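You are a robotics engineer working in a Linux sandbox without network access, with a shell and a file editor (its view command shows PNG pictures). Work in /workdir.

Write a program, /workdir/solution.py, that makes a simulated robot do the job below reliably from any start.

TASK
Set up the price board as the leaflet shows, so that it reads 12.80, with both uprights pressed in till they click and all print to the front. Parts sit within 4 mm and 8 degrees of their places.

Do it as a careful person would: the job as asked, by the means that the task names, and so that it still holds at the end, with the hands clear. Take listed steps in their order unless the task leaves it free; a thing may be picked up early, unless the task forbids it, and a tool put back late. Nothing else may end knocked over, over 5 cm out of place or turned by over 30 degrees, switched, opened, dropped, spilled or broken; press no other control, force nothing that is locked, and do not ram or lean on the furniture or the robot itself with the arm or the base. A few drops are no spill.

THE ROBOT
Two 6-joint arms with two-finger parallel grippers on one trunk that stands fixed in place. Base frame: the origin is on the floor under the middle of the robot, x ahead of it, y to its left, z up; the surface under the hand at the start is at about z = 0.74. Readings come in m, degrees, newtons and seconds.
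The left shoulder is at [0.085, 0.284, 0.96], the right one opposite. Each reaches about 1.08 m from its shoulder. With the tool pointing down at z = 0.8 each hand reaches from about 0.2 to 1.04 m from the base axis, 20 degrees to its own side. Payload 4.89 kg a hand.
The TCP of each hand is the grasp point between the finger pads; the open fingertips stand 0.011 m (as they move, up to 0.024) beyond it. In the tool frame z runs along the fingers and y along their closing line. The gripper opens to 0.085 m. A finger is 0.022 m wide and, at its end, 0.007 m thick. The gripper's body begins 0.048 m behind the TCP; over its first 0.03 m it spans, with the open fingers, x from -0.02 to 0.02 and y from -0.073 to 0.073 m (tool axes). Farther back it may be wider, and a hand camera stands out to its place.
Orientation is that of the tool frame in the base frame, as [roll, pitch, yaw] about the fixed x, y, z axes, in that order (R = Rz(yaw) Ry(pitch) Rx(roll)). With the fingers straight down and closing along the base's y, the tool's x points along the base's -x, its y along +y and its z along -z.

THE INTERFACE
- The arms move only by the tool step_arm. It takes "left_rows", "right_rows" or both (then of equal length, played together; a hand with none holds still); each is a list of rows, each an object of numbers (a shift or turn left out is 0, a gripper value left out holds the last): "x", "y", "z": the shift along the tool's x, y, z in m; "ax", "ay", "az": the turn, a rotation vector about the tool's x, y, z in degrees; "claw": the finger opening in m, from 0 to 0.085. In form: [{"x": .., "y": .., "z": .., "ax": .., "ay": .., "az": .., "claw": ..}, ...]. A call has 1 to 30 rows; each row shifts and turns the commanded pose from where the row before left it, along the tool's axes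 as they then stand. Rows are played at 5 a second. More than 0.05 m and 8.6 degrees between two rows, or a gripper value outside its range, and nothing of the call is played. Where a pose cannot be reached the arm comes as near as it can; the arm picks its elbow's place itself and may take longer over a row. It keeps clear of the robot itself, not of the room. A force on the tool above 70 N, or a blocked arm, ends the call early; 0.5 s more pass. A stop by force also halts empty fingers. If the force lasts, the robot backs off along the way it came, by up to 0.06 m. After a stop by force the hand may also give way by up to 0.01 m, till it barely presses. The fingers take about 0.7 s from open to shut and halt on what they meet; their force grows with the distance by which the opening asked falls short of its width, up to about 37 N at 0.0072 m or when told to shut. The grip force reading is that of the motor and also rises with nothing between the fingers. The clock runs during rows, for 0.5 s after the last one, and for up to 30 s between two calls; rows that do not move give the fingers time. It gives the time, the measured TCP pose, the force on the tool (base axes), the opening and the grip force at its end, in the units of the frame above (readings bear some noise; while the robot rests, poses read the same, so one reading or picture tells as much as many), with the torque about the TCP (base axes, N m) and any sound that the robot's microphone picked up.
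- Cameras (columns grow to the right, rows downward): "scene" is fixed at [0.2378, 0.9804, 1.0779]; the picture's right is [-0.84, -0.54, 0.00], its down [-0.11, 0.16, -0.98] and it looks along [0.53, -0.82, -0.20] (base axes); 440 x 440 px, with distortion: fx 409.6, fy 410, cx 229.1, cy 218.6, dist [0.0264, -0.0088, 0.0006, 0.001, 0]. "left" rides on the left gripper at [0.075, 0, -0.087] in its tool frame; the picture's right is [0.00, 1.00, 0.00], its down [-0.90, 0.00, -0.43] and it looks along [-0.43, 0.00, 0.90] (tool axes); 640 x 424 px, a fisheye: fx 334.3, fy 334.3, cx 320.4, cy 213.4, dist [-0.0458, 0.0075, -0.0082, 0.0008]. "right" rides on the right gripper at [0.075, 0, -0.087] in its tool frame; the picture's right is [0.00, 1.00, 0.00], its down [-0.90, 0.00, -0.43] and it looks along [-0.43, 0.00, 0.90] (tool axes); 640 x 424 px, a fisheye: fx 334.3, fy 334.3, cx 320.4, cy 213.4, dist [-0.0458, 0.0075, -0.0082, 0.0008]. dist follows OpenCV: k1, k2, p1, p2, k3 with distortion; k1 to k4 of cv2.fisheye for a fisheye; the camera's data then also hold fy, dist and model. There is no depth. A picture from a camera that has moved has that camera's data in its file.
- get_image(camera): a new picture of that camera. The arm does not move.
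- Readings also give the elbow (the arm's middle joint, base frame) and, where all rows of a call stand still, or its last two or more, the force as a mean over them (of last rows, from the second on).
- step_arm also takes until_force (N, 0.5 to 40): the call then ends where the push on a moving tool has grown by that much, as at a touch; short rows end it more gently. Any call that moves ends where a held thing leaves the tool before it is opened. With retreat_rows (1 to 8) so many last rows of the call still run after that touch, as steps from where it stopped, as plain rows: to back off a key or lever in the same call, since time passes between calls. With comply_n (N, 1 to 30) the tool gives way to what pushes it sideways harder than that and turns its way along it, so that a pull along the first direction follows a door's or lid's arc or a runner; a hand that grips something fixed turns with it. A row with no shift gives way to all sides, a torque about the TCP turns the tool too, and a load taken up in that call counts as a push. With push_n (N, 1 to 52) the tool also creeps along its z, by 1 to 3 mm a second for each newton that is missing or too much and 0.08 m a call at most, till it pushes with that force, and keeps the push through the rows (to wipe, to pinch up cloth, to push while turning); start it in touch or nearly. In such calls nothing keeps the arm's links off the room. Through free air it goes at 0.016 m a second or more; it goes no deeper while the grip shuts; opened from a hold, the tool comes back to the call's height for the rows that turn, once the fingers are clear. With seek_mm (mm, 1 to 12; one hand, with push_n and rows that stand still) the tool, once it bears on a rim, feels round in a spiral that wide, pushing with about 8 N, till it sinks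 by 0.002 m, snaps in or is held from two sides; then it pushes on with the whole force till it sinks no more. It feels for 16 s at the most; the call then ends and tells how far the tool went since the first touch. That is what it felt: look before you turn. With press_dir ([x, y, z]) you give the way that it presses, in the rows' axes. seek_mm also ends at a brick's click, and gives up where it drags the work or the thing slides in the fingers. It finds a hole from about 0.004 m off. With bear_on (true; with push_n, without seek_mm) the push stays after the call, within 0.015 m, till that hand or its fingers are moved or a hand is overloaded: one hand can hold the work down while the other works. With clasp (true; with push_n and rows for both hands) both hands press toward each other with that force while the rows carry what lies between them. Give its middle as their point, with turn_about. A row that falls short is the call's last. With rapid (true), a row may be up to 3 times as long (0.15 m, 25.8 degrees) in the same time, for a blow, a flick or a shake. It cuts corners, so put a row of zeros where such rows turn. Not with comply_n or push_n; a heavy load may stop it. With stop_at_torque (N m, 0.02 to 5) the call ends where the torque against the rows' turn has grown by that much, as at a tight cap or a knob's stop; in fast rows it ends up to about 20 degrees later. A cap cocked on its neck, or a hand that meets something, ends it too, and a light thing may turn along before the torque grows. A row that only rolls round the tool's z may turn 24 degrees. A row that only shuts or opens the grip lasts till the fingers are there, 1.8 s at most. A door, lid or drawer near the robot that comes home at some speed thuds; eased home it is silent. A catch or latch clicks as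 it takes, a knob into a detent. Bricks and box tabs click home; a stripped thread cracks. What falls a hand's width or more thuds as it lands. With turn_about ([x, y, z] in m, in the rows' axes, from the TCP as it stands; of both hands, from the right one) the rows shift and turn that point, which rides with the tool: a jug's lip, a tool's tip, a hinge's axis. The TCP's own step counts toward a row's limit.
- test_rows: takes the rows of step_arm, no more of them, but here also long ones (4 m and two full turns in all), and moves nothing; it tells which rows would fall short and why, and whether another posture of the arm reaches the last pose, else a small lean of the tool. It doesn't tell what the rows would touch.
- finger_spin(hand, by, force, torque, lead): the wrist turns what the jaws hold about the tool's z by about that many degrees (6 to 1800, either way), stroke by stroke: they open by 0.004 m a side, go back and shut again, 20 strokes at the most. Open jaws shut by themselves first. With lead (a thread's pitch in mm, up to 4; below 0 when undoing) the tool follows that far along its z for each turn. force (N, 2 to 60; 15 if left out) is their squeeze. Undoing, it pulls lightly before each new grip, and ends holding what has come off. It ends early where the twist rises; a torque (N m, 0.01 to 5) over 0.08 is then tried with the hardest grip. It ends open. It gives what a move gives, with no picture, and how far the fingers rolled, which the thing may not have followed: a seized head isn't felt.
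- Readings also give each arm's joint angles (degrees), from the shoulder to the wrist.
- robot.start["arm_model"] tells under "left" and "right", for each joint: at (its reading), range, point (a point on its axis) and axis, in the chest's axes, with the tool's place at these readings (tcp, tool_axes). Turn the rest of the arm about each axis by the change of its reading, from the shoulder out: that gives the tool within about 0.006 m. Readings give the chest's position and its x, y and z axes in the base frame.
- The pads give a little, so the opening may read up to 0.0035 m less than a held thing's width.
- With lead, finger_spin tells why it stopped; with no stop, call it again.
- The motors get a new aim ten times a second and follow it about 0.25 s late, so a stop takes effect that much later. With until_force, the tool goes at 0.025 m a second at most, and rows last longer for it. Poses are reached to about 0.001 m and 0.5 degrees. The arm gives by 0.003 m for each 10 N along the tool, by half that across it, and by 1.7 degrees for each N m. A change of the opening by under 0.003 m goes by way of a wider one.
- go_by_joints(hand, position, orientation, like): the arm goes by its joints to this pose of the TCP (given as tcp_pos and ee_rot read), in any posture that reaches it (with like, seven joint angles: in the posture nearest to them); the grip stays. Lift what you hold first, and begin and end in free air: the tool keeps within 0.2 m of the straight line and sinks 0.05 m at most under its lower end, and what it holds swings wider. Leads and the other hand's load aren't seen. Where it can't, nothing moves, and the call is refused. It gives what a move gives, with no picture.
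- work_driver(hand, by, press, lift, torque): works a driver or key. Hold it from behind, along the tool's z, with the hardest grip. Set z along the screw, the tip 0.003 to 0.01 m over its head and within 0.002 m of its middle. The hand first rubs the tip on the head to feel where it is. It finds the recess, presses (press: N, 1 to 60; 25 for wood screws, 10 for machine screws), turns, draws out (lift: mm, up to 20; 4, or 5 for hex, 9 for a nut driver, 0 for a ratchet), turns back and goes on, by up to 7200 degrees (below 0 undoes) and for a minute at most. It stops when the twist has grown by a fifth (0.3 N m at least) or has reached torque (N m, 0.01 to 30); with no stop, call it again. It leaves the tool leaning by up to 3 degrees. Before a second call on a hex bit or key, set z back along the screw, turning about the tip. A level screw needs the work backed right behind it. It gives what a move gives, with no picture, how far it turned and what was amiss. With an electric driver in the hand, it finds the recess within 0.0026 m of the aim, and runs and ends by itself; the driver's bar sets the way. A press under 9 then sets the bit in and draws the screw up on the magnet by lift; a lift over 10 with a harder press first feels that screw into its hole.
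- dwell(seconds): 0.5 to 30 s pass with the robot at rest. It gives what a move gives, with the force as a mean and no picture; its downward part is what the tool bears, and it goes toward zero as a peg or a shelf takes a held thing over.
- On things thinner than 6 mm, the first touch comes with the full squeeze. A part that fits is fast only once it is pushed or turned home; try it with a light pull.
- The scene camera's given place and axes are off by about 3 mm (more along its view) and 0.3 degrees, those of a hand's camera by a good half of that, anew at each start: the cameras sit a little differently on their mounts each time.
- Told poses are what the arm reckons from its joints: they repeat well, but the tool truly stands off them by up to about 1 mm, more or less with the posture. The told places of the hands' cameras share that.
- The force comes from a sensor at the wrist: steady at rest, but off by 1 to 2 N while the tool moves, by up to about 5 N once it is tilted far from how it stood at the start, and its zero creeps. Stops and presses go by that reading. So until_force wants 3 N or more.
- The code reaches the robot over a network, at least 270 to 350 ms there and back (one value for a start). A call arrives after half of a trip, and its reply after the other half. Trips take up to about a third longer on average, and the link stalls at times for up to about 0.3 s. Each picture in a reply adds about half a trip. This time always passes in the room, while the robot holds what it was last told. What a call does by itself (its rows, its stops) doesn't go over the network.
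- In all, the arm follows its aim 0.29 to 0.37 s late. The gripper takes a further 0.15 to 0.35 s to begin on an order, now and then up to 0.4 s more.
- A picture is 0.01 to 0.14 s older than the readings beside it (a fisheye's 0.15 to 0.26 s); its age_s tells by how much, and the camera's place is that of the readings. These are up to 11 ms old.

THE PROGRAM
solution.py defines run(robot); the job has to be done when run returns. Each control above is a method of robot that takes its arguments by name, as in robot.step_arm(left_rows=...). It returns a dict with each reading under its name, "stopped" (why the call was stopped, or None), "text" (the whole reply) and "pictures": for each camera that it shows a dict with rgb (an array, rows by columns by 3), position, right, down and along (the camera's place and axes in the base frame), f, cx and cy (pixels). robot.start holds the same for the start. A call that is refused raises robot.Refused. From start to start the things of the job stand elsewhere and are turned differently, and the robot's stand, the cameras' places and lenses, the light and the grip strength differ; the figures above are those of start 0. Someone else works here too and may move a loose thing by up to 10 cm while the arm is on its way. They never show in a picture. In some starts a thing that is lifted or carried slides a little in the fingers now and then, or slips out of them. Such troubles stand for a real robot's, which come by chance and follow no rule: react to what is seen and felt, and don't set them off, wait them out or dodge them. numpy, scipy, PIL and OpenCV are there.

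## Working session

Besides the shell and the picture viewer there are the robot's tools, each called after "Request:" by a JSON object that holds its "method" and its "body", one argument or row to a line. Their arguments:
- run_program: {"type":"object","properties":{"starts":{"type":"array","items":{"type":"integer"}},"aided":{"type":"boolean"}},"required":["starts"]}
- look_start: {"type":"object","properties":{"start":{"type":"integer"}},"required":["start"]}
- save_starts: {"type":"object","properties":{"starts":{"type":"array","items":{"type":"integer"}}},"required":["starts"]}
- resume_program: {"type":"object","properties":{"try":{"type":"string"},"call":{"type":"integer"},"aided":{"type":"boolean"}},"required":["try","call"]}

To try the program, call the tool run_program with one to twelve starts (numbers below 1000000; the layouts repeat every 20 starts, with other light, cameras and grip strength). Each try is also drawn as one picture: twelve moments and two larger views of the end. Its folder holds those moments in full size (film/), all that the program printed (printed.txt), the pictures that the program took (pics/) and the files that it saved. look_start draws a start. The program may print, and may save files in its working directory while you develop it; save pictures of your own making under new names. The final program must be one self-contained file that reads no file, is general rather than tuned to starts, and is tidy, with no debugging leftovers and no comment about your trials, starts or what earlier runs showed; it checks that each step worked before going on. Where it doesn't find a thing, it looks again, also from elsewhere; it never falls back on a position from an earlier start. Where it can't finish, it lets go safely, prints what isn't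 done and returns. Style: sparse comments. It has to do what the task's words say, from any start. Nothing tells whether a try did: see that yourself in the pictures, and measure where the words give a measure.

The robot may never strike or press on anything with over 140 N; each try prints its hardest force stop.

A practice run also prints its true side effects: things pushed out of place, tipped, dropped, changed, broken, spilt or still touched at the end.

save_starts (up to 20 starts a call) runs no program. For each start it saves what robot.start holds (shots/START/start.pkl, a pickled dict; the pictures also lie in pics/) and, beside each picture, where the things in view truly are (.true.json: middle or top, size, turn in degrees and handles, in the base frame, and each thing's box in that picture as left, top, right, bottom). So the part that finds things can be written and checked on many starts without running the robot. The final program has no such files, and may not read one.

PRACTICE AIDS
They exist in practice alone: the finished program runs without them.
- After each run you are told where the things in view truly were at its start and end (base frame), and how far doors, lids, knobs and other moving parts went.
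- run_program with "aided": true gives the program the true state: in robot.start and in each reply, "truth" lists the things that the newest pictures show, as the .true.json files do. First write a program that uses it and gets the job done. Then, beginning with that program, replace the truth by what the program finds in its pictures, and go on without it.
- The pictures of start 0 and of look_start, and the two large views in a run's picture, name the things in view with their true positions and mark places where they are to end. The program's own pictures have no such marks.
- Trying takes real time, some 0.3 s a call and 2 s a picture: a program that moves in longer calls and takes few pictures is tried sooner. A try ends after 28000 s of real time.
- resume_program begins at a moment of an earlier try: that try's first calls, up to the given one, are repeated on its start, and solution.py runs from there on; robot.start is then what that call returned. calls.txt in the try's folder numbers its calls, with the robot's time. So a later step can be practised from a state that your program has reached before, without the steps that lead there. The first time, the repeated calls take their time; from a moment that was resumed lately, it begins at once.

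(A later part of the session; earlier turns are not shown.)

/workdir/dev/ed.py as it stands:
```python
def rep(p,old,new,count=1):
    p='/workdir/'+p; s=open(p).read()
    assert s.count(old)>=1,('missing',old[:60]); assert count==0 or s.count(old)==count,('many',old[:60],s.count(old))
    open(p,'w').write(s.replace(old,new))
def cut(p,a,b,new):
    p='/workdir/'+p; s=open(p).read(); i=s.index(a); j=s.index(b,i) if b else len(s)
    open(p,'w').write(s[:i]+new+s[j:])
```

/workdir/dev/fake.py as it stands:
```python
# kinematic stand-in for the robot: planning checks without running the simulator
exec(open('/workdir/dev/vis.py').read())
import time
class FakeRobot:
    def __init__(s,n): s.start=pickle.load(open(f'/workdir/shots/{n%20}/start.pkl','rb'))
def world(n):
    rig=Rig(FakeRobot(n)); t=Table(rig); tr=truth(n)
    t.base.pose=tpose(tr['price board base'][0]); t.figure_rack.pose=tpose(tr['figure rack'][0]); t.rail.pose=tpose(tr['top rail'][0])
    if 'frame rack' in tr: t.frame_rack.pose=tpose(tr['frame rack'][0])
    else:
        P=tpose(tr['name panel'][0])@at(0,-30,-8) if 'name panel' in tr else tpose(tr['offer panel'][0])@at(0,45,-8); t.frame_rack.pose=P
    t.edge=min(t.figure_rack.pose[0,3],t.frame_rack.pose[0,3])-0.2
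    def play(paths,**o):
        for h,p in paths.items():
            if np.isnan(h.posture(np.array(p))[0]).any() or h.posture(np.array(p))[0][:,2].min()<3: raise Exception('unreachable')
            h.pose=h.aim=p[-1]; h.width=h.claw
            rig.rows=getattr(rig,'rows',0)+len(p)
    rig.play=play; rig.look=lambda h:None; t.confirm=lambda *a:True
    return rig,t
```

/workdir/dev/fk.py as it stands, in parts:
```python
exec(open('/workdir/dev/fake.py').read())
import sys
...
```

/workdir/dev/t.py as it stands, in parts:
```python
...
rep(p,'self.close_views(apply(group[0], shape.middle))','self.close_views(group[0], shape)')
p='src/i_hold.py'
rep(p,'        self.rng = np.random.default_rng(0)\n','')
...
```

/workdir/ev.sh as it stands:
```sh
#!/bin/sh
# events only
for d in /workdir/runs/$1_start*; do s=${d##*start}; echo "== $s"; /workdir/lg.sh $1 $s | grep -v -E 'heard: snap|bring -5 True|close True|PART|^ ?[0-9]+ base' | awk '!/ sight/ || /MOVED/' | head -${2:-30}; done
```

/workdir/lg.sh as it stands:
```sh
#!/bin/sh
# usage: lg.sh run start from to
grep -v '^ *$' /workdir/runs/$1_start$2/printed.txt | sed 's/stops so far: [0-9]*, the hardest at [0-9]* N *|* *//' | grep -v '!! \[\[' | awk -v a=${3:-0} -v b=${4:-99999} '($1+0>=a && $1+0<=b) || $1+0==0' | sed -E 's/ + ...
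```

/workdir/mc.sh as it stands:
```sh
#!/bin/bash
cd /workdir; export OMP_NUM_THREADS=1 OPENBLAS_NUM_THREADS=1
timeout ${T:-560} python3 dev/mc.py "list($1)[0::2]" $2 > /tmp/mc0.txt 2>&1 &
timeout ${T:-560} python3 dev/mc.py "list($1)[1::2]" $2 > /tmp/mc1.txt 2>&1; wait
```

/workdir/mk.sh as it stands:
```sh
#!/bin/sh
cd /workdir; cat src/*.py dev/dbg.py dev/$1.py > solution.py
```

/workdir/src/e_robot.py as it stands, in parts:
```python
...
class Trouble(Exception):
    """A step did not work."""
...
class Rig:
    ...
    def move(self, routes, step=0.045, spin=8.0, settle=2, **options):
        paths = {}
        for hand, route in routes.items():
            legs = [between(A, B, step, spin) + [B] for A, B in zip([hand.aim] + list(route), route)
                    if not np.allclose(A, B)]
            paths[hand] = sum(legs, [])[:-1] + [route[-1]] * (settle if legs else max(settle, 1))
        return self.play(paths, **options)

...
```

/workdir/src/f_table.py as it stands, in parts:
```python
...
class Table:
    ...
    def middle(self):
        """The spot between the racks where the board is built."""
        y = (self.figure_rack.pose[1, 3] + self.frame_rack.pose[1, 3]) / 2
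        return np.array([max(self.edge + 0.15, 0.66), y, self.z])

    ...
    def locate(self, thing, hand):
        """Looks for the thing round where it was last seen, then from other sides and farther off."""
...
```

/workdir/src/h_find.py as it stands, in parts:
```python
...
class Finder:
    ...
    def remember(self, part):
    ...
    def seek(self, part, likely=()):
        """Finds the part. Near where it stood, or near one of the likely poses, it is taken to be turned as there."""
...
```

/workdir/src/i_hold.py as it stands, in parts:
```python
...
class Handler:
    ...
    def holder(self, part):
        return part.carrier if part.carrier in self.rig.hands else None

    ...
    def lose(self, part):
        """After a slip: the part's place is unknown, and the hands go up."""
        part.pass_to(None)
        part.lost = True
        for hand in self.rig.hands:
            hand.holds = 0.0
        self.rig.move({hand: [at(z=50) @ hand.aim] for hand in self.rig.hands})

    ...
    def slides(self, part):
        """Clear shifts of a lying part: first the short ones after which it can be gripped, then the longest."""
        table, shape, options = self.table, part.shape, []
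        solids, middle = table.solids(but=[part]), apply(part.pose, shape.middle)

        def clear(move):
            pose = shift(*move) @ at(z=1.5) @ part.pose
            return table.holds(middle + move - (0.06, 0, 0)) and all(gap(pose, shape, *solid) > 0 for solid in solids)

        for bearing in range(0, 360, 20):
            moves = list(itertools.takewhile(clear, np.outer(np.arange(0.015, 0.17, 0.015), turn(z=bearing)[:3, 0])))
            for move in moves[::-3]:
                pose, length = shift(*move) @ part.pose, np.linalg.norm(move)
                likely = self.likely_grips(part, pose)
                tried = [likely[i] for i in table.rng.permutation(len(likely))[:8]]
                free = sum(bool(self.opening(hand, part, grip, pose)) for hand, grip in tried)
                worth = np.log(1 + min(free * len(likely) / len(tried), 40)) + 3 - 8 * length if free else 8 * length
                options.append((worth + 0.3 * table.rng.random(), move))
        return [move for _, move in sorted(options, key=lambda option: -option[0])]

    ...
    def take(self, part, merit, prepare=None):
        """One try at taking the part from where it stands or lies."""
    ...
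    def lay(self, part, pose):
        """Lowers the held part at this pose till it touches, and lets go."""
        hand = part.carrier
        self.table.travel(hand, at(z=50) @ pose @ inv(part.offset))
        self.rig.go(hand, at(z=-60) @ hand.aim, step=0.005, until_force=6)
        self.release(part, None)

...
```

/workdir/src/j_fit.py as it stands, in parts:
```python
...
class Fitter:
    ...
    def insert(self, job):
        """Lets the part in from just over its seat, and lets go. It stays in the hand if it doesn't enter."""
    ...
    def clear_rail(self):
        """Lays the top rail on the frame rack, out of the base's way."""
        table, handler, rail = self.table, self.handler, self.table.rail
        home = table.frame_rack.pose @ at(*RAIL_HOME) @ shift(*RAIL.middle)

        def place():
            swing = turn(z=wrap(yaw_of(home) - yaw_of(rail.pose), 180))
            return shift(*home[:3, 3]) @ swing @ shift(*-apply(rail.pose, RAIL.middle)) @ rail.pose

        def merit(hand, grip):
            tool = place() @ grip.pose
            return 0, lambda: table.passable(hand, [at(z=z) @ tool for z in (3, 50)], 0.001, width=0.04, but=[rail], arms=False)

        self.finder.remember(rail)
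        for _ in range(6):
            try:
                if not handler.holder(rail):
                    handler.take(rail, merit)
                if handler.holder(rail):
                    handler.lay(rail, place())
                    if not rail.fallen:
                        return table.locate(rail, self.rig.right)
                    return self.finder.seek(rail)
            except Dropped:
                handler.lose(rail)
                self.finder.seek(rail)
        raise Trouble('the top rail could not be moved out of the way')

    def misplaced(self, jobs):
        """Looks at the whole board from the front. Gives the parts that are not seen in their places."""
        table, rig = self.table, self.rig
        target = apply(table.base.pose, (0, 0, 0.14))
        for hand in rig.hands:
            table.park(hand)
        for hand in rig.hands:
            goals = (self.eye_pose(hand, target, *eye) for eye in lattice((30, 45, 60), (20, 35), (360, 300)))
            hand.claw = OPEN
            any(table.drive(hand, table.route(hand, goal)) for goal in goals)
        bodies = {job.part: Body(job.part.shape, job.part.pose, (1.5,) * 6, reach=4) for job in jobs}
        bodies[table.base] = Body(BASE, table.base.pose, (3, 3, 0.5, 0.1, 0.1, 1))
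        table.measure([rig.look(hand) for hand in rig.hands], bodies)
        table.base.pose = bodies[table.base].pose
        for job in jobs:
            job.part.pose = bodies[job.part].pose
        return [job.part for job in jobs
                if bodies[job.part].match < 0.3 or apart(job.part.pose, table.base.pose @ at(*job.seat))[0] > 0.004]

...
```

```bash
cd /workdir && cat > /tmp/e1.py <<'EOF'
import sys; sys.path.insert(0,'/workdir/dev')
from ed import *
rep('src/i_hold.py','''                options.append((worth + 0.3 * table.rng.random(), move))''','''                options.append((worth - 40 * max(middle[0] + move[0] - 0.9, 0) + 0.3 * table.rng.random(), move))''')
EOF
python3 /tmp/e1.py; python3 dev/fk.py "[0,17]" | tail -40; ./mk.sh e7
```

```text
0 13.1s 1723
      watch unit:True b10 r20 d250
    unit t:l c[0 1 0] d[ 0.  0. -1.] p[ 0.  0. 59.]
      watch unit:True b25 r25 d230
      watch figu:True b10 r20 d250
    figure:l c[0 1 0] d[ 0.  0. -1.] p[ 0.  0. 59.]
      watch figu:True b25 r25 d230
      watch upri:True b-75 r25 d265
    uprigh:r c[-1  0  0] d[ 0.   0.7 -0.7] p[  0. -18. 110.]
      watch name:True b-12 r15 d270
    name p:r c[ 0 -1  0] d[ 0.  0. -1.] p[ 0.  0. 67.]
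      watch offe:True b-12 r15 d270
    offer :r c[ 0 -1  0] d[ 0.  0. -1.] p[ 0.  0. 33.]
      watch top :True b-12 r15 d270
    top ra:r c[ 0 -1  0] d[ 0.  0. -1.] p[ 0.  0. 28.]
      watch star:True b20 r22 d230
    star:l c[0 1 0] d[ 0.  0. -1.] p[ 0.  0. 75.]Traceback (most recent call last):
  File "/workdir/dev/fk.py", line 37, in <module>
    for job in jobs: f.fit_part(job)
                     ~~~~~~~~~~^^^^^
  File "/workdir/src/j_fit.py", line 255, in fit_part
    self.finder.seek(part, [self.seat(job) @ at(z=z) for z in np.arange(0, job.depth, 55)])
    ~~~~~~~~~~~~~~~~^^^^^^^^^^^^^^^^^^^^^^^^^^^^^^^^^^^^^^^^^^^^^^^^^^^^^^^^^^^^^^^^^^^^^^^
  File "/workdir/src/h_find.py", line 76, in seek
    region, poses = self.rough_poses(part, views, likely)
                    ~~~~~~~~~~~~~~~~^^^^^^^^^^^^^^^^^^^^^
  File "/workdir/src/h_find.py", line 54, in rough_poses
    probes = [Probe(view, table.solids()) for view in views]
              ~~~~~^^^^^^^^^^^^^^^^^^^^^^
  File "/workdir/src/d_wide.py", line 27, in __init__
    self.view, self.eye = view, view.pose[:3, 3]
                                ^^^^^^^^^
AttributeError: 'NoneType' object has no attribute 'pose'
```

```bash
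cd /workdir && cat > /tmp/e1.py <<'EOF'
import sys; sys.path.insert(0,'/workdir/dev')
from ed import *
cut('src/j_fit.py','''        self.finder.remember(rail)
        for _ in range(6):''','''    def misplaced''','''        self.finder.remember(rail)
        for _ in range(12):
            try:
                if rail.lost:
                    self.finder.seek(rail)
                elif not handler.holder(rail):
                    handler.take(rail, merit)
                else:
                    handler.lay(rail, place())
                    return self.finder.seek(rail) if rail.fallen else table.locate(rail, self.rig.right)
            except Dropped:
                handler.lose(rail)
        raise Trouble('the top rail could not be moved out of the way')

''')
EOF
python3 /tmp/e1.py; ./mk.sh e7; (T=3000 ./mc.sh "range(60,160)" &)
```

```text
(no output)
```

Request:
{"method": "run_program", "body": {
  "starts": [37,25,22,23]
}}

```text
start 37: the program ran to its end; ended at 848 s after 422 calls; force stops 0; side effects: none; picture: runs/017_start37/film.png
truly, at the start (base frame, m): price board base middle [0.79, 0.042, 0.764], turned 106.0 degrees; figure one tile middle [0.703, 0.28, 0.783], turned -86.0 degrees; figure two tile middle [0.789, 0.352, 0.783], turned -86.0 degrees; figure eight tile middle [0.694, 0.411, 0.783], turned -86.0 degrees; figure zero tile middle [0.784, 0.418, 0.783], turned -86.0 degrees; unit tile middle [0.883, 0.293, 0.783], turned -86.0 degrees; name panel middle [0.83, -0.275, 0.785], turned -90.0 degrees; offer panel middle [0.755, -0.275, 0.768], turned -90.0 degrees; top rail middle [1.059, -0.189, 0.751], turned -97.0 degrees; star flash middle [0.878, 0.358, 0.795], turned -86.0 degrees; grooved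 upright middle [0.907, -0.225, 0.85], turned -90.0 degrees; grooved upright middle [0.907, -0.325, 0.85], turned -90.0 degrees; figure seven tile middle [0.699, 0.346, 0.783], turned -86.0 degrees; figure four tile middle [0.793, 0.286, 0.783], turned -86.0 degrees; figure rack middle [0.808, 0.353, 0.752], turned -86.0 degrees
truly, at the end (base frame, m): price board base middle [0.75, 0.046, 0.764], turned -92.0 degrees; figure one tile middle [0.714, 0.145, 0.789], turned -91.0 degrees; figure two tile middle [0.712, 0.099, 0.789], turned -92.0 degrees; figure eight tile middle [0.711, 0.043, 0.789], turned -91.0 degrees; figure zero tile middle [0.709, -0.003, 0.789], turned -91.0 degrees; unit tile middle [0.708, -0.05, 0.789], turned -92.0 degrees; name panel middle [0.785, 0.045, 0.861], turned -92.0 degrees; offer panel middle [0.785, 0.045, 0.918], turned -92.0 degrees; top rail middle [0.785, 0.044, 0.951], turned -92.0 degrees; star flash middle [0.784, 0.044, 0.99], turned -92.0 degrees; grooved upright middle [0.782, -0.067, 0.856], turned -92.0 degrees; grooved upright middle [0.789, 0.157, 0.856], turned -92.0 degrees; figure seven tile middle [0.698, 0.346, 0.783], turned -86.0 degrees
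i 0.75/21 ti 0.71/20 up 0.67/44 up 0.59/41 na 1.00/46 of 1.00/24 to 0.87/93 st 0.69/22 ba 0.63/104
 840 [4.8 4.3 4.5 4.5 4.4 5.1 4.8 5.2 5.8 4.9 5.9]
Not in place: unit tile, tile 0, tile 8, tile 2, tile 1, upright, upright, name panel, offer panel, top rail, star
 847 cpu 90

start 25: the program ran to its end; ended at 866 s after 417 calls; force stops 0; side effects: none; picture: runs/017_start25/film.png
truly, at the start (base frame, m): price board base middle [0.611, 0.126, 0.764], turned -177.0 degrees; figure one tile middle [0.526, 0.276, 0.783], turned -94.0 degrees; figure two tile middle [0.621, 0.335, 0.783], turned -94.0 degrees; figure eight tile middle [0.536, 0.408, 0.783], turned -94.0 degrees; figure zero tile middle [0.626, 0.401, 0.783], turned -94.0 degrees; unit tile middle [0.705, 0.263, 0.783], turned -94.0 degrees; name panel middle [0.682, -0.276, 0.785], turned -92.0 degrees; offer panel middle [0.607, -0.273, 0.768], turned -92.0 degrees; top rail middle [0.544, -0.271, 0.759], turned -92.0 degrees; star flash middle [0.71, 0.328, 0.795], turned -94.0 degrees; grooved upright middle [0.761, -0.23, 0.85], turned -92.0 degrees; grooved upright middle [0.757, -0.329, 0.85], turned -92.0 degrees; figure seven tile middle [0.531, 0.342, 0.783], turned -94.0 degrees; frame rack middle [0.652, -0.275, 0.757], turned -92.0 degrees; figure four tile middle [0.616, 0.269, 0.783], turned -94.0 degrees; figure rack middle [0.641, 0.334, 0.752], turned -94.0 degrees
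truly, at the end (base frame, m): price board base middle [0.658, 0.047, 0.764], turned -91.0 degrees; figure one tile middle [0.619, 0.145, 0.789], turned -92.0 degrees; figure two tile middle [0.619, 0.099, 0.789], turned -90.0 degrees; figure eight tile middle [0.618, 0.043, 0.789], turned -91.0 degrees; figure zero tile middle [0.617, -0.003, 0.789], turned -91.0 degrees; unit tile middle [0.617, -0.051, 0.789], turned -90.0 degrees; name panel middle [0.694, 0.046, 0.861], turned -91.0 degrees; offer panel middle [0.693, 0.047, 0.918], turned -91.0 degrees; top rail middle [0.694, 0.046, 0.951], turned -91.0 degrees; star flash middle [0.695, 0.047, 0.99], turned -91.0 degrees; grooved upright middle [0.692, -0.066, 0.856], turned -91.0 degrees; grooved upright middle [0.695, 0.158, 0.856], turned -91.0 degrees; figure seven tile middle [0.531, 0.342, 0.783], turned -94.0 degrees; figure four tile middle [0.616, 0.269, 0.783], turned -94.0 degrees; figure rack middle [0.64, 0.334, 0.752], turned -94.0 degrees; frame rack middle [0.652, -0.275, 0.757], turned -92.0 degrees
L0.93  at [0.2 -0.5 0.9 -0.6 0.5 0.6]
 857 final #172 un 0.89/25 ti 0.82/23 ti 0.77/23 ti 0.79/22 ti 0.71/20 up 0.64/46 up 0.67/48 na 1.00/49 of 1.00/25 to 0.85/84 st 0.75/24 ba 0.55/107
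 857 [1.7 1.2 1.1 0.8 0.8 2.7 2.8 2.2 2.7 0.6 1.2]
The price board is set up.
 865 cpu 90

start 22: the program ran to its end; ended at 865 s after 420 calls; force stops 0; side effects: none; picture: runs/017_start22/film.png
truly, at the start (base frame, m): price board base middle [0.855, -0.025, 0.764], turned 173.0 degrees; figure one tile middle [0.687, 0.282, 0.783], turned -87.0 degrees; figure two tile middle [0.773, 0.353, 0.783], turned -87.0 degrees; figure eight tile middle [0.679, 0.414, 0.783], turned -87.0 degrees; figure zero tile middle [0.769, 0.419, 0.783], turned -87.0 degrees; unit tile middle [0.866, 0.292, 0.783], turned -87.0 degrees; name panel middle [0.838, -0.271, 0.785], turned -88.0 degrees; offer panel middle [0.763, -0.273, 0.768], turned -88.0 degrees; top rail middle [0.634, -0.266, 0.751], turned 86.0 degrees; star flash middle [0.862, 0.358, 0.795], turned -87.0 degrees; grooved upright middle [0.914, -0.219, 0.85], turned -88.0 degrees; grooved upright middle [0.916, -0.319, 0.85], turned -88.0 degrees; figure seven tile middle [0.683, 0.348, 0.783], turned -87.0 degrees; figure four tile middle [0.777, 0.287, 0.783], turned -87.0 degrees; figure rack middle [0.793, 0.354, 0.752], turned -87.0 degrees; frame rack middle [0.808, -0.272, 0.757], turned -88.0 degrees
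truly, at the end (base frame, m): price board base middle [0.748, 0.067, 0.764], turned -92.0 degrees; figure one tile middle [0.711, 0.166, 0.789], turned -92.0 degrees; figure two tile middle [0.71, 0.12, 0.789], turned -92.0 degrees; figure eight tile middle [0.708, 0.064, 0.789], turned -91.0 degrees; figure zero tile middle [0.707, 0.018, 0.789], turned -92.0 degrees; unit tile middle [0.705, -0.03, 0.789], turned -92.0 degrees; name panel middle [0.783, 0.065, 0.861], turned -92.0 degrees; offer panel middle [0.783, 0.066, 0.918], turned -92.0 degrees; top rail middle [0.783, 0.066, 0.951], turned 88.0 degrees; star flash middle [0.783, 0.066, 0.99], turned -92.0 degrees; grooved upright middle [0.779, -0.046, 0.856], turned -92.0 degrees; grooved upright middle [0.787, 0.178, 0.856], turned -92.0 degrees; figure seven tile middle [0.683, 0.348, 0.783], turned -87.0 degrees
0.93  at [-0.1 -0.9 1.1 0.1 0.4 -0.1]
 857 final #170 un 0.86/24 ti 0.82/23 ti 0.73/22 ti 0.79/22 ti 0.71/20 up 0.62/44 up 0.64/43 na 0.98/45 of 1.00/24 to 0.81/82 st 0.72/23 ba 0.55/108
 857 [1.3 1.1 0.9 0.8 1.0 2.6 1.9 1.8 2.5 0.9 2.6]
The price board is set up.
 864 cpu 90

start 23: the program ran to its end; ended at 870 s after 410 calls; force stops 0; side effects: none; picture: runs/017_start23/film.png
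truly, at the start (base frame, m): price board base middle [0.837, 0.035, 0.764], turned -140.0 degrees; figure one tile middle [0.688, 0.255, 0.783], turned -85.0 degrees; figure two tile middle [0.772, 0.328, 0.783], turned -85.0 degrees; figure eight tile middle [0.677, 0.386, 0.783], turned -85.0 degrees; figure zero tile middle [0.767, 0.394, 0.783], turned -85.0 degrees; unit tile middle [0.867, 0.27, 0.783], turned -85.0 degrees; name panel middle [0.851, -0.285, 0.785], turned -82.0 degrees; offer panel middle [0.777, -0.295, 0.768], turned -82.0 degrees; top rail middle [0.714, -0.304, 0.759], turned -82.0 degrees; star flash middle [0.861, 0.335, 0.795], turned -85.0 degrees; grooved upright middle [0.92, -0.225, 0.85], turned -82.0 degrees; grooved upright middle [0.934, -0.324, 0.85], turned -82.0 degrees; figure seven tile middle [0.683, 0.32, 0.783], turned -85.0 degrees; figure four tile middle [0.778, 0.262, 0.783], turned -85.0 degrees; figure rack middle [0.792, 0.33, 0.752], turned -85.0 degrees; frame rack middle [0.821, -0.289, 0.757], turned -82.0 degrees
truly, at the end (base frame, m): price board base middle [0.748, 0.035, 0.764], turned -91.0 degrees; figure one tile middle [0.71, 0.133, 0.789], turned -92.0 degrees; figure two tile middle [0.709, 0.087, 0.789], turned -92.0 degrees; figure eight tile middle [0.708, 0.031, 0.789], turned -91.0 degrees; figure zero tile middle [0.708, -0.015, 0.789], turned -92.0 degrees; unit tile middle [0.707, -0.062, 0.789], turned -90.0 degrees; name panel middle [0.783, 0.035, 0.861], turned -91.0 degrees; offer panel middle [0.783, 0.034, 0.918], turned -91.0 degrees; top rail middle [0.783, 0.034, 0.951], turned -91.0 degrees; star flash middle [0.785, 0.034, 0.99], turned -91.0 degrees; grooved upright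 middle [0.782, -0.078, 0.856], turned -91.0 degrees; grooved upright middle [0.785, 0.146, 0.856], turned -91.0 degrees; figure seven tile middle [0.681, 0.32, 0.783], turned -85.0 degrees
0.71/20 ti 0.60/18 ti 0.71/20 ti 0.71/20 up 0.68/46 up 0.61/41 na 0.96/44 of 1.00/20 to 0.87/88 st 0.75/24 ba 0.65/106
 861 [4.2 4.1 3.8 4.0 4.0 4.6 4.9 2.4 5.0 4.5 4.3]
Not in place: unit tile, tile 0, tile 2, tile 1, upright, upright, offer panel, top rail, star
 869 cpu 94
```

```bash
cd /workdir; ./ev.sh 017 40; ./lg.sh 017 37 | tail -42; cat /tmp/mc0.txt /tmp/mc1.txt | grep -c ok;  grep -h FAIL /tmp/mc0.txt /tmp/mc1.txt | cut -c1-250
```

```text
== 22
 122 bring -5 False [0.3 0.6 0.2 -0.0 -0.1 0.1]
 232 sight #44 ba 0.79/238 ti 0.65/37 L0.82 MOVED [0.0 0.8 -4.2 0.1 -0.4 -0.3] at [-0.6 -1.5 59.5 -0.5 -0.4 -0.5]
 419 sight #83 ba 0.82/113 up 0.93/37 L-1.00 MOVED [0.3 -0.7 -2.2 -0.1 -0.0 -0.0] at [-0.2 -0.1 146.0 -0.1 -0.2 0.1]
 548 !! stopped in row 8 (right hand): the held thing left the tool [[642.0, 100.0, 1040.0, 85.1], [840.0, -272.0, 1072.0, 0.0]]
 548 TROUBLE a part slipped out of the right hand
 582 pin #113 na 0.85/194 region 0.00 0.05 [836. -269.4 786.4]
 582 found [836. -269.4 786.4] up [-0.0, 0.08, 1.0] 7s
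 648 sight #125 ba 0.84/104 up 0.76/34 up 0.80/51 na 0.95/90 L0.91 MOVED [-0.0 0.6 -4.8 0.3 0.4 0.1] at [0.6 -0.0 1.1 -0.2 -0.1 0.1]
 857 final #170 un 0.86/24 ti 0.82/23 ti 0.73/22 ti 0.79/22 ti 0.71/20 up 0.62/44 up 0.64/43 na 0.98/45 of 1.00/24 to 0.81/82 st 0.72/23 ba 0.55/108
 857 [1.3 1.1 0.9 0.8 1.0 2.6 1.9 1.8 2.5 0.9 2.6]
The price board is set up.
 864 cpu 90
== 23
 246 bring -5 False [-0.0 0.4 0.5 -0.0 0.2 0.1]
 295 sight #56 ba 0.80/231 ti 0.71/39 L0.88 MOVED [0.4 0.2 -3.6 -0.2 0.8 0.6] at [2.5 0.2 60.2 -0.5 0.4 0.1]
 311 bring -5 False [-0.6 0.2 -0.8 -0.3 0.3 -0.0]
 364 sight #71 ba 0.60/133 ti 0.75/40 L-1.00 MOVED [-1.5 -0.0 -2.4 -0.0 2.4 -0.0] at [-1.9 -0.4 27.5 -0.0 2.3 0.4]
 375 bring -5 False [-0.6 0.3 -1.3 -0.2 0.3 -0.2]
 425 sight #82 ba 0.93/125 up 0.92/36 L-1.00 MOVED [0.3 -3.0 3.1 -0.6 0.2 -0.0] at [-0.4 -3.3 151.4 -0.5 -0.1 -0.1]
 494 sight #95 ba 0.81/100 up 0.90/35 L-1.00 MOVED [1.1 -4.0 2.1 -1.6 -0.2 -0.1] at [-0.9 -5.3 149.4 -1.2 -0.6 -0.1]
 580 meet 11 0 [(array([840.9, 45.8, 1101.3]), array([0.1, -0.3, -0.9])), (array([825.3, -39.5, 1034.2]), array([0.1, -0.1, -1. ]))] 0s
 580 held #110 na 0.84/61 L-1.00 [-0.1 -0.3 0.9 -0.1 -0.9 -0.1]
 590 close False left w 20.0/4.0 c y d [0.3 0.0 -1.0] [-48.0 0.0 76.2] world [0.1 -0.3 -0.9] off 
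 687 sight #129 ba 0.76/97 up 0.77/34 up 0.74/37 of 0.87/55 L0.78 MOVED [2.6 -0.1 -0.1 0.1 0.0 -0.1] at [1.7 -0.4 104.2 0.2 -0.5 0.1]
 825 sight #159 ba 0.79/93 to 0.95/123 st 0.73/27 L0.88 MOVED [-0.6 2.2 -0.3 1.5 0.2 0.3] at [-0.6 2.3 27.5 1.3 0.4 0.5]
 840 bring -5 False [-0.4 0.4 0.4 0.2 -0.3 0.5]
 846 sight #165 ba 0.75/82 to 0.94/139 st 0.84/21 L0.90 MOVED [-0.3 -0.3 0.4 -1.0 1.2 2.1] at [-0.4 0.5 0.9 -0.8 0.9 2.8]
 861 final #167 un 0.86/24 ti 0.71/20 ti 0.60/18 ti 0.71/20 ti 0.71/20 up 0.68/46 up 0.61/41 na 0.96/44 of 1.00/20 to 0.87/88 st 0.75/24 ba 0.65/106
 861 [4.2 4.1 3.8 4.0 4.0 4.6 4.9 2.4 5.0 4.5 4.3]
Not in place: unit tile, tile 0, tile 2, tile 1, upright, upright, offer panel, top rail, star
 869 cpu 94
== 25
 187 sight #35 ba 0.77/205 ti 0.78/31 L-1.00 MOVED [-1.4 -0.1 -0.5 -0.1 2.4 0.1] at [-1.1 0.3 6.4 0.0 2.4 -0.2]
 305 sight #57 ba 0.76/222 ti 0.68/46 L-1.00 MOVED [-0.6 -0.0 0.6 0.4 2.1 -0.3] at [0.0 0.5 63.0 0.4 2.2 -0.1]
 310 sight #59 ba 0.73/211 ti 0.75/39 L-1.00 MOVED [0.7 -0.2 -0.5 -0.3 -2.1 -0.4] at [-0.1 0.3 29.2 -0.2 -1.7 -0.3]
 385 bring -5 False [-0.4 0.3 -2.3 -0.0 0.2 -0.3]
 391 sight #76 ba 0.67/169 ti 0.87/40 L0.85 MOVED [0.0 -0.3 2.3 -0.2 0.4 -0.6] at [-0.1 -0.2 0.1 -0.3 0.4 -0.9]
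 433 sight #83 ba 0.82/110 up 0.89/34 L-1.00 MOVED [0.3 -2.2 1.9 -0.5 -0.0 -0.0] at [1.4 -2.9 151.6 -0.7 0.0 -0.1]
 503 sight #96 ba 0.78/97 up 0.97/37 L-1.00 MOVED [0.1 -2.3 1.7 -0.4 0.0 -0.0] at [0.2 -2.3 150.7 -0.7 0.1 -0.2]
 522 bring -5 False [-0.3 -0.1 -1.0 0.1 0.1 -0.0]
 659 bring 47 True [-0.3 -0.9 56.3 -0.2 0.9 -0.2]
 749 sight #149 ba 0.67/58 up 0.72/23 up 0.97/30 to 0.98/101 L0.83 MOVED [-0.3 0.2 0.0 0.2 2.4 0.1] at [-0.3 0.7 9.8 0.1 3.8 -0.2]
 835 bring -5 False [-0.5 0.1 0.2 0.1 0.3 -0.1]
 857 final #172 un 0.89/25 ti 0.82/23 ti 0.77/23 ti 0.79/22 ti 0.71/20 up 0.64/46 up 0.67/48 na 1.00/49 of 1.00/25 to 0.85/84 st 0.75/24 ba 0.55/107
 857 [1.7 1.2 1.1 0.8 0.8 2.7 2.8 2.2 2.7 0.6 1.2]
The price board is set up.
 865 cpu 90
== 37
 108 sight #18 ba 0.89/270 un 0.78/43 L0.82 MOVED [0.7 -0.6 -2.1 -0.1 0.3 -0.4] at [1.1 -0.0 63.1 -0.1 0.1 -0.2]
 408 sight #83 ba 0.87/121 up 0.95/36 L-1.00 MOVED [1.3 -4.0 3.6 -1.6 -0.5 -0.1] at [0.8 -3.6 151.5 -1.8 -0.5 0.0]
 473 sight #96 ba 0.80/104 up 0.95/36 L-1.00 MOVED [1.0 -2.6 2.0 -0.8 -0.3 0.0] at [-1.2 -1.4 149.0 -0.8 -0.5 -0.3]
 570 sight #117 ba 0.82/89 up 0.82/47 up 0.77/59 na 0.84/91 L0.93 MOVED [0.0 -0.1 -3.8 0.4 0.3 -0.3] at [0.1 0.5 2.3 0.4 0.3 -0.2]
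 570 PRESS ((0.7591094796394251), array([2.8, 1.8]))
 720 pin #144 to 0.99/287 region 2.02 1.71 [975.7 -165.9 750.8]
 720 found [975.7 -165.9 750.8] up [-0.0, 0.01, 1.0] 4s
 720 recognise 0 [[0.82, 0.84, 0.8], [0.28, 0.4, 0.44], [0.41, 0.39, 0.39, 0.4, 0.38, 0.37], [0.43, 0.44, 0.43, 0.46]]
 810 sight #163 ba 0.78/93 to 0.96/126 st 0.71/20 L0.85 MOVED [0.8 0.1 -0.2 0.1 -2.6 -0.1] at [0.3 0.6 27.4 0.2 -2.4 -0.1]
 840 final #169 un 0.86/24 ti 0.71/20 ti 0.73/22 ti 0.75/21 ti 0.71/20 up 0.67/44 up 0.59/41 na 1.00/46 of 1.00/24 to 0.87/93 st 0.69/22 ba 0.63/104
 840 [4.8 4.3 4.5 4.5 4.4 5.1 4.8 5.2 5.8 4.9 5.9]
Not in place: unit tile, tile 0, tile 8, tile 2, tile 1, upright, upright, name panel, offer panel, top rail, star
 847 cpu 90
 491 !! heard: snap [[763.0, 278.0, 887.0, 85.2], [773.0, 157.0, 863.0, 20.0]]
 491 bring -5 True [-0.1 0.7 1.5 0.5 0.1 0.3]
 496 sight #102 ba 0.72/133 up 0.98/110 L0.90 at [-0.1 -0.2 1.5 0.0 0.1 -0.2]
 496 PART name panel call 256
 528 close True right w 4.0/4.0 c y d [-0.3 0.0 -1.0] [13.9 0.0 67.8] world [0.0 0.3 -1.0] off [-0.4 0.1 -0.2]
 535 sight #109 ba 0.71/65 up 0.91/51 up 0.89/56 na 0.91/64 L0.90 at [-2.9 -0.4 178.4 0.1 0.2 -0.4]
 542 sight #111 ba 0.79/77 up 0.95/53 up 0.86/54 na 0.94/75 L0.92 at [0.3 0.3 144.5 0.4 0.2 -0.1]
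 549 sight #113 ba 0.83/86 up 0.93/50 up 0.88/53 na 0.90/83 L0.91 at [0.0 0.7 120.6 0.3 0.0 -0.3]
 556 sight #115 ba 0.70/78 up 0.90/45 up 0.87/48 na 0.92/83 L0.93 at [-0.3 0.8 100.0 0.5 -0.2 -0.3]
 565 bring -5 True [0.0 0.7 6.0 -0.1 -0.2 -0.1]
 570 sight #117 ba 0.82/89 up 0.82/47 up 0.77/59 na 0.84/91 L0.93 MOVED [0.0 -0.1 -3.8 0.4 0.3 -0.3] at [0.1 0.5 2.3 0.4 0.3 -0.2]
 570 PRESS ((0.7591094796394251), array([2.8, 1.8]))
 589 sight #119 ba 0.73/97 up 0.85/35 up 0.71/61 na 0.94/94 L0.92 at [0.1 0.8 2.0 0.8 0.2 -0.2]
 589 PART offer panel call 298
 623 close True right w 4.0/4.0 c y d [0.0 0.0 -1.0] [12.0 0.0 33.2] world [-0.0 -0.0 -1.0] off [0.1 0.0 -1.1]
 633 sight #126 ba 0.76/92 up 0.91/41 up 0.71/35 of 0.89/58 L0.82 at [-0.5 -1.6 103.0 0.1 0.5 -0.1]
 638 sight #128 ba 0.82/103 up 0.83/39 up 0.69/34 of 0.97/87 L0.83 at [-0.1 0.3 69.7 0.2 0.0 -0.0]
 644 sight #130 ba 0.70/92 up 0.83/39 up 0.68/32 of 0.96/82 L0.84 at [0.1 1.0 46.2 0.7 0.0 0.1]
 649 sight #132 ba 0.82/94 up 0.81/35 up 0.70/30 of 0.97/77 L0.83 at [0.2 0.6 26.5 0.3 -0.0 0.1]
 654 bring -5 True [-0.5 0.4 1.7 -0.1 -0.0 0.1]
 659 sight #134 ba 0.73/98 up 0.75/30 up 0.81/48 of 1.00/114 L0.83 at [-0.6 -0.8 1.6 -0.6 0.3 -0.1]
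 659 PART top rail call 333
 720 pin #144 to 0.99/287 region 2.02 1.71 [975.7 -165.9 750.8]
 720 found [975.7 -165.9 750.8] up [-0.0, 0.01, 1.0] 4s
 720 recognise 0 [[0.82, 0.84, 0.8], [0.28, 0.4, 0.44], [0.41, 0.39, 0.39, 0.4, 0.38, 0.37], [0.43, 0.44, 0.43, 0.46]]
 738 close True right w 24.0/24.0 c y d [-0.5 0.0 -0.9] [51.7 0.0 30.3] world [0.0 0.5 -0.9] off [-0.1 -0.4 -0.7]
 748 sight #148 ba 0.62/31 up 0.87/34 up 0.78/31 to 0.98/136 L-1.00 at [-2.0 -0.1 61.6 -0.5 -0.2 0.1]
 753 sight #150 ba 0.69/38 up 0.81/29 up 0.80/33 to 0.98/142 L-1.00 at [0.1 0.9 28.3 -0.3 0.1 0.0]
 759 sight #152 ba 0.73/46 up 0.83/29 up 0.74/25 to 0.96/135 L-1.00 at [0.2 0.4 4.2 0.3 -0.3 -0.3]
 762 bring -5 True [-0.2 0.4 0.8 0.1 0.1 -0.1]
 767 sight #154 ba 0.62/45 up 0.85/34 up 0.76/25 to 0.97/143 L0.76 at [-0.2 0.6 0.8 0.1 0.0 -0.3]
 767 PART star call 383
 799 close True left w 2.8/3.0 c y d [0.0 0.0 -1.0] [0.0 0.0 75.1] world [-0.0 0.0 -1.0] off [0.2 -0.1 1.0]
 805 sight #161 ba 0.78/84 to 0.94/130 st 0.73/19 L0.86 at [-1.8 2.4 71.7 0.7 0.9 -0.1]
 810 sight #163 ba 0.78/93 to 0.96/126 st 0.71/20 L0.85 MOVED [0.8 0.1 -0.2 0.1 -2.6 -0.1] at [0.3 0.6 27.4 0.2 -2.4 -0.1]
 816 sight #165 ba 0.83/101 to 0.89/108 st 0.74/17 L0.86 at [-0.5 0.7 6.0 0.1 0.0 -0.2]
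 820 bring -5 True [-0.6 0.6 1.7 0.5 0.0 -0.2]
 825 sight #167 ba 0.74/81 to 0.95/141 st 0.77/20 L0.93 at [0.3 -0.4 1.2 1.1 0.7 0.5]
 840 final #169 un 0.86/24 ti 0.71/20 ti 0.73/22 ti 0.75/21 ti 0.71/20 up 0.67/44 up 0.59/41 na 1.00/46 of 1.00/24 to 0.87/93 st 0.69/22 ba 0.63/104
 840 [4.8 4.3 4.5 4.5 4.4 5.1 4.8 5.2 5.8 4.9 5.9]
Not in place: unit tile, tile 0, tile 8, tile 2, tile 1, upright, upright, name panel, offer panel, top rail, star
 847 cpu 90
93
76 L11 offer panel [652.  -1. 756.] [ 0. -1.  0.] FAIL Exception('gave up') 7s views 3 T:the offer panel lies where it cannot be 
98 L6 star [834.  22. 742.] [ 0. -1.  0.] FAIL Exception('gave up') 59s views 2 T:the star lies where it cannot be gripped
118 L7 star [810.  47. 742.] [-0.  1. -0.] FAIL Exception('gave up') 51s views 3 T:the star lies where it cannot be gripped
119 L8 star [880.  79. 742.] [-0. -1.  0.] FAIL Exception('no close views') 1s views 0
141 L7 offer panel [707. -30. 756.] [-0.  1. -0.] FAIL Trouble('the offer panel is not fitted: it did not 37s views 3 nudge[-3. 15.] nudge[  7. -13.] nudge[ -3. -15.] nudge[-5. 30.] nudge[  5. -30.] nudge[-7. 13.] nudge[ 3. 15.] T:the offer panel is 
147 L1 star [801.  36. 742.] [ 0.  1. -0.] FAIL Exception('gave up') 49s views 3 T:the star lies where it cannot be gripped
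```

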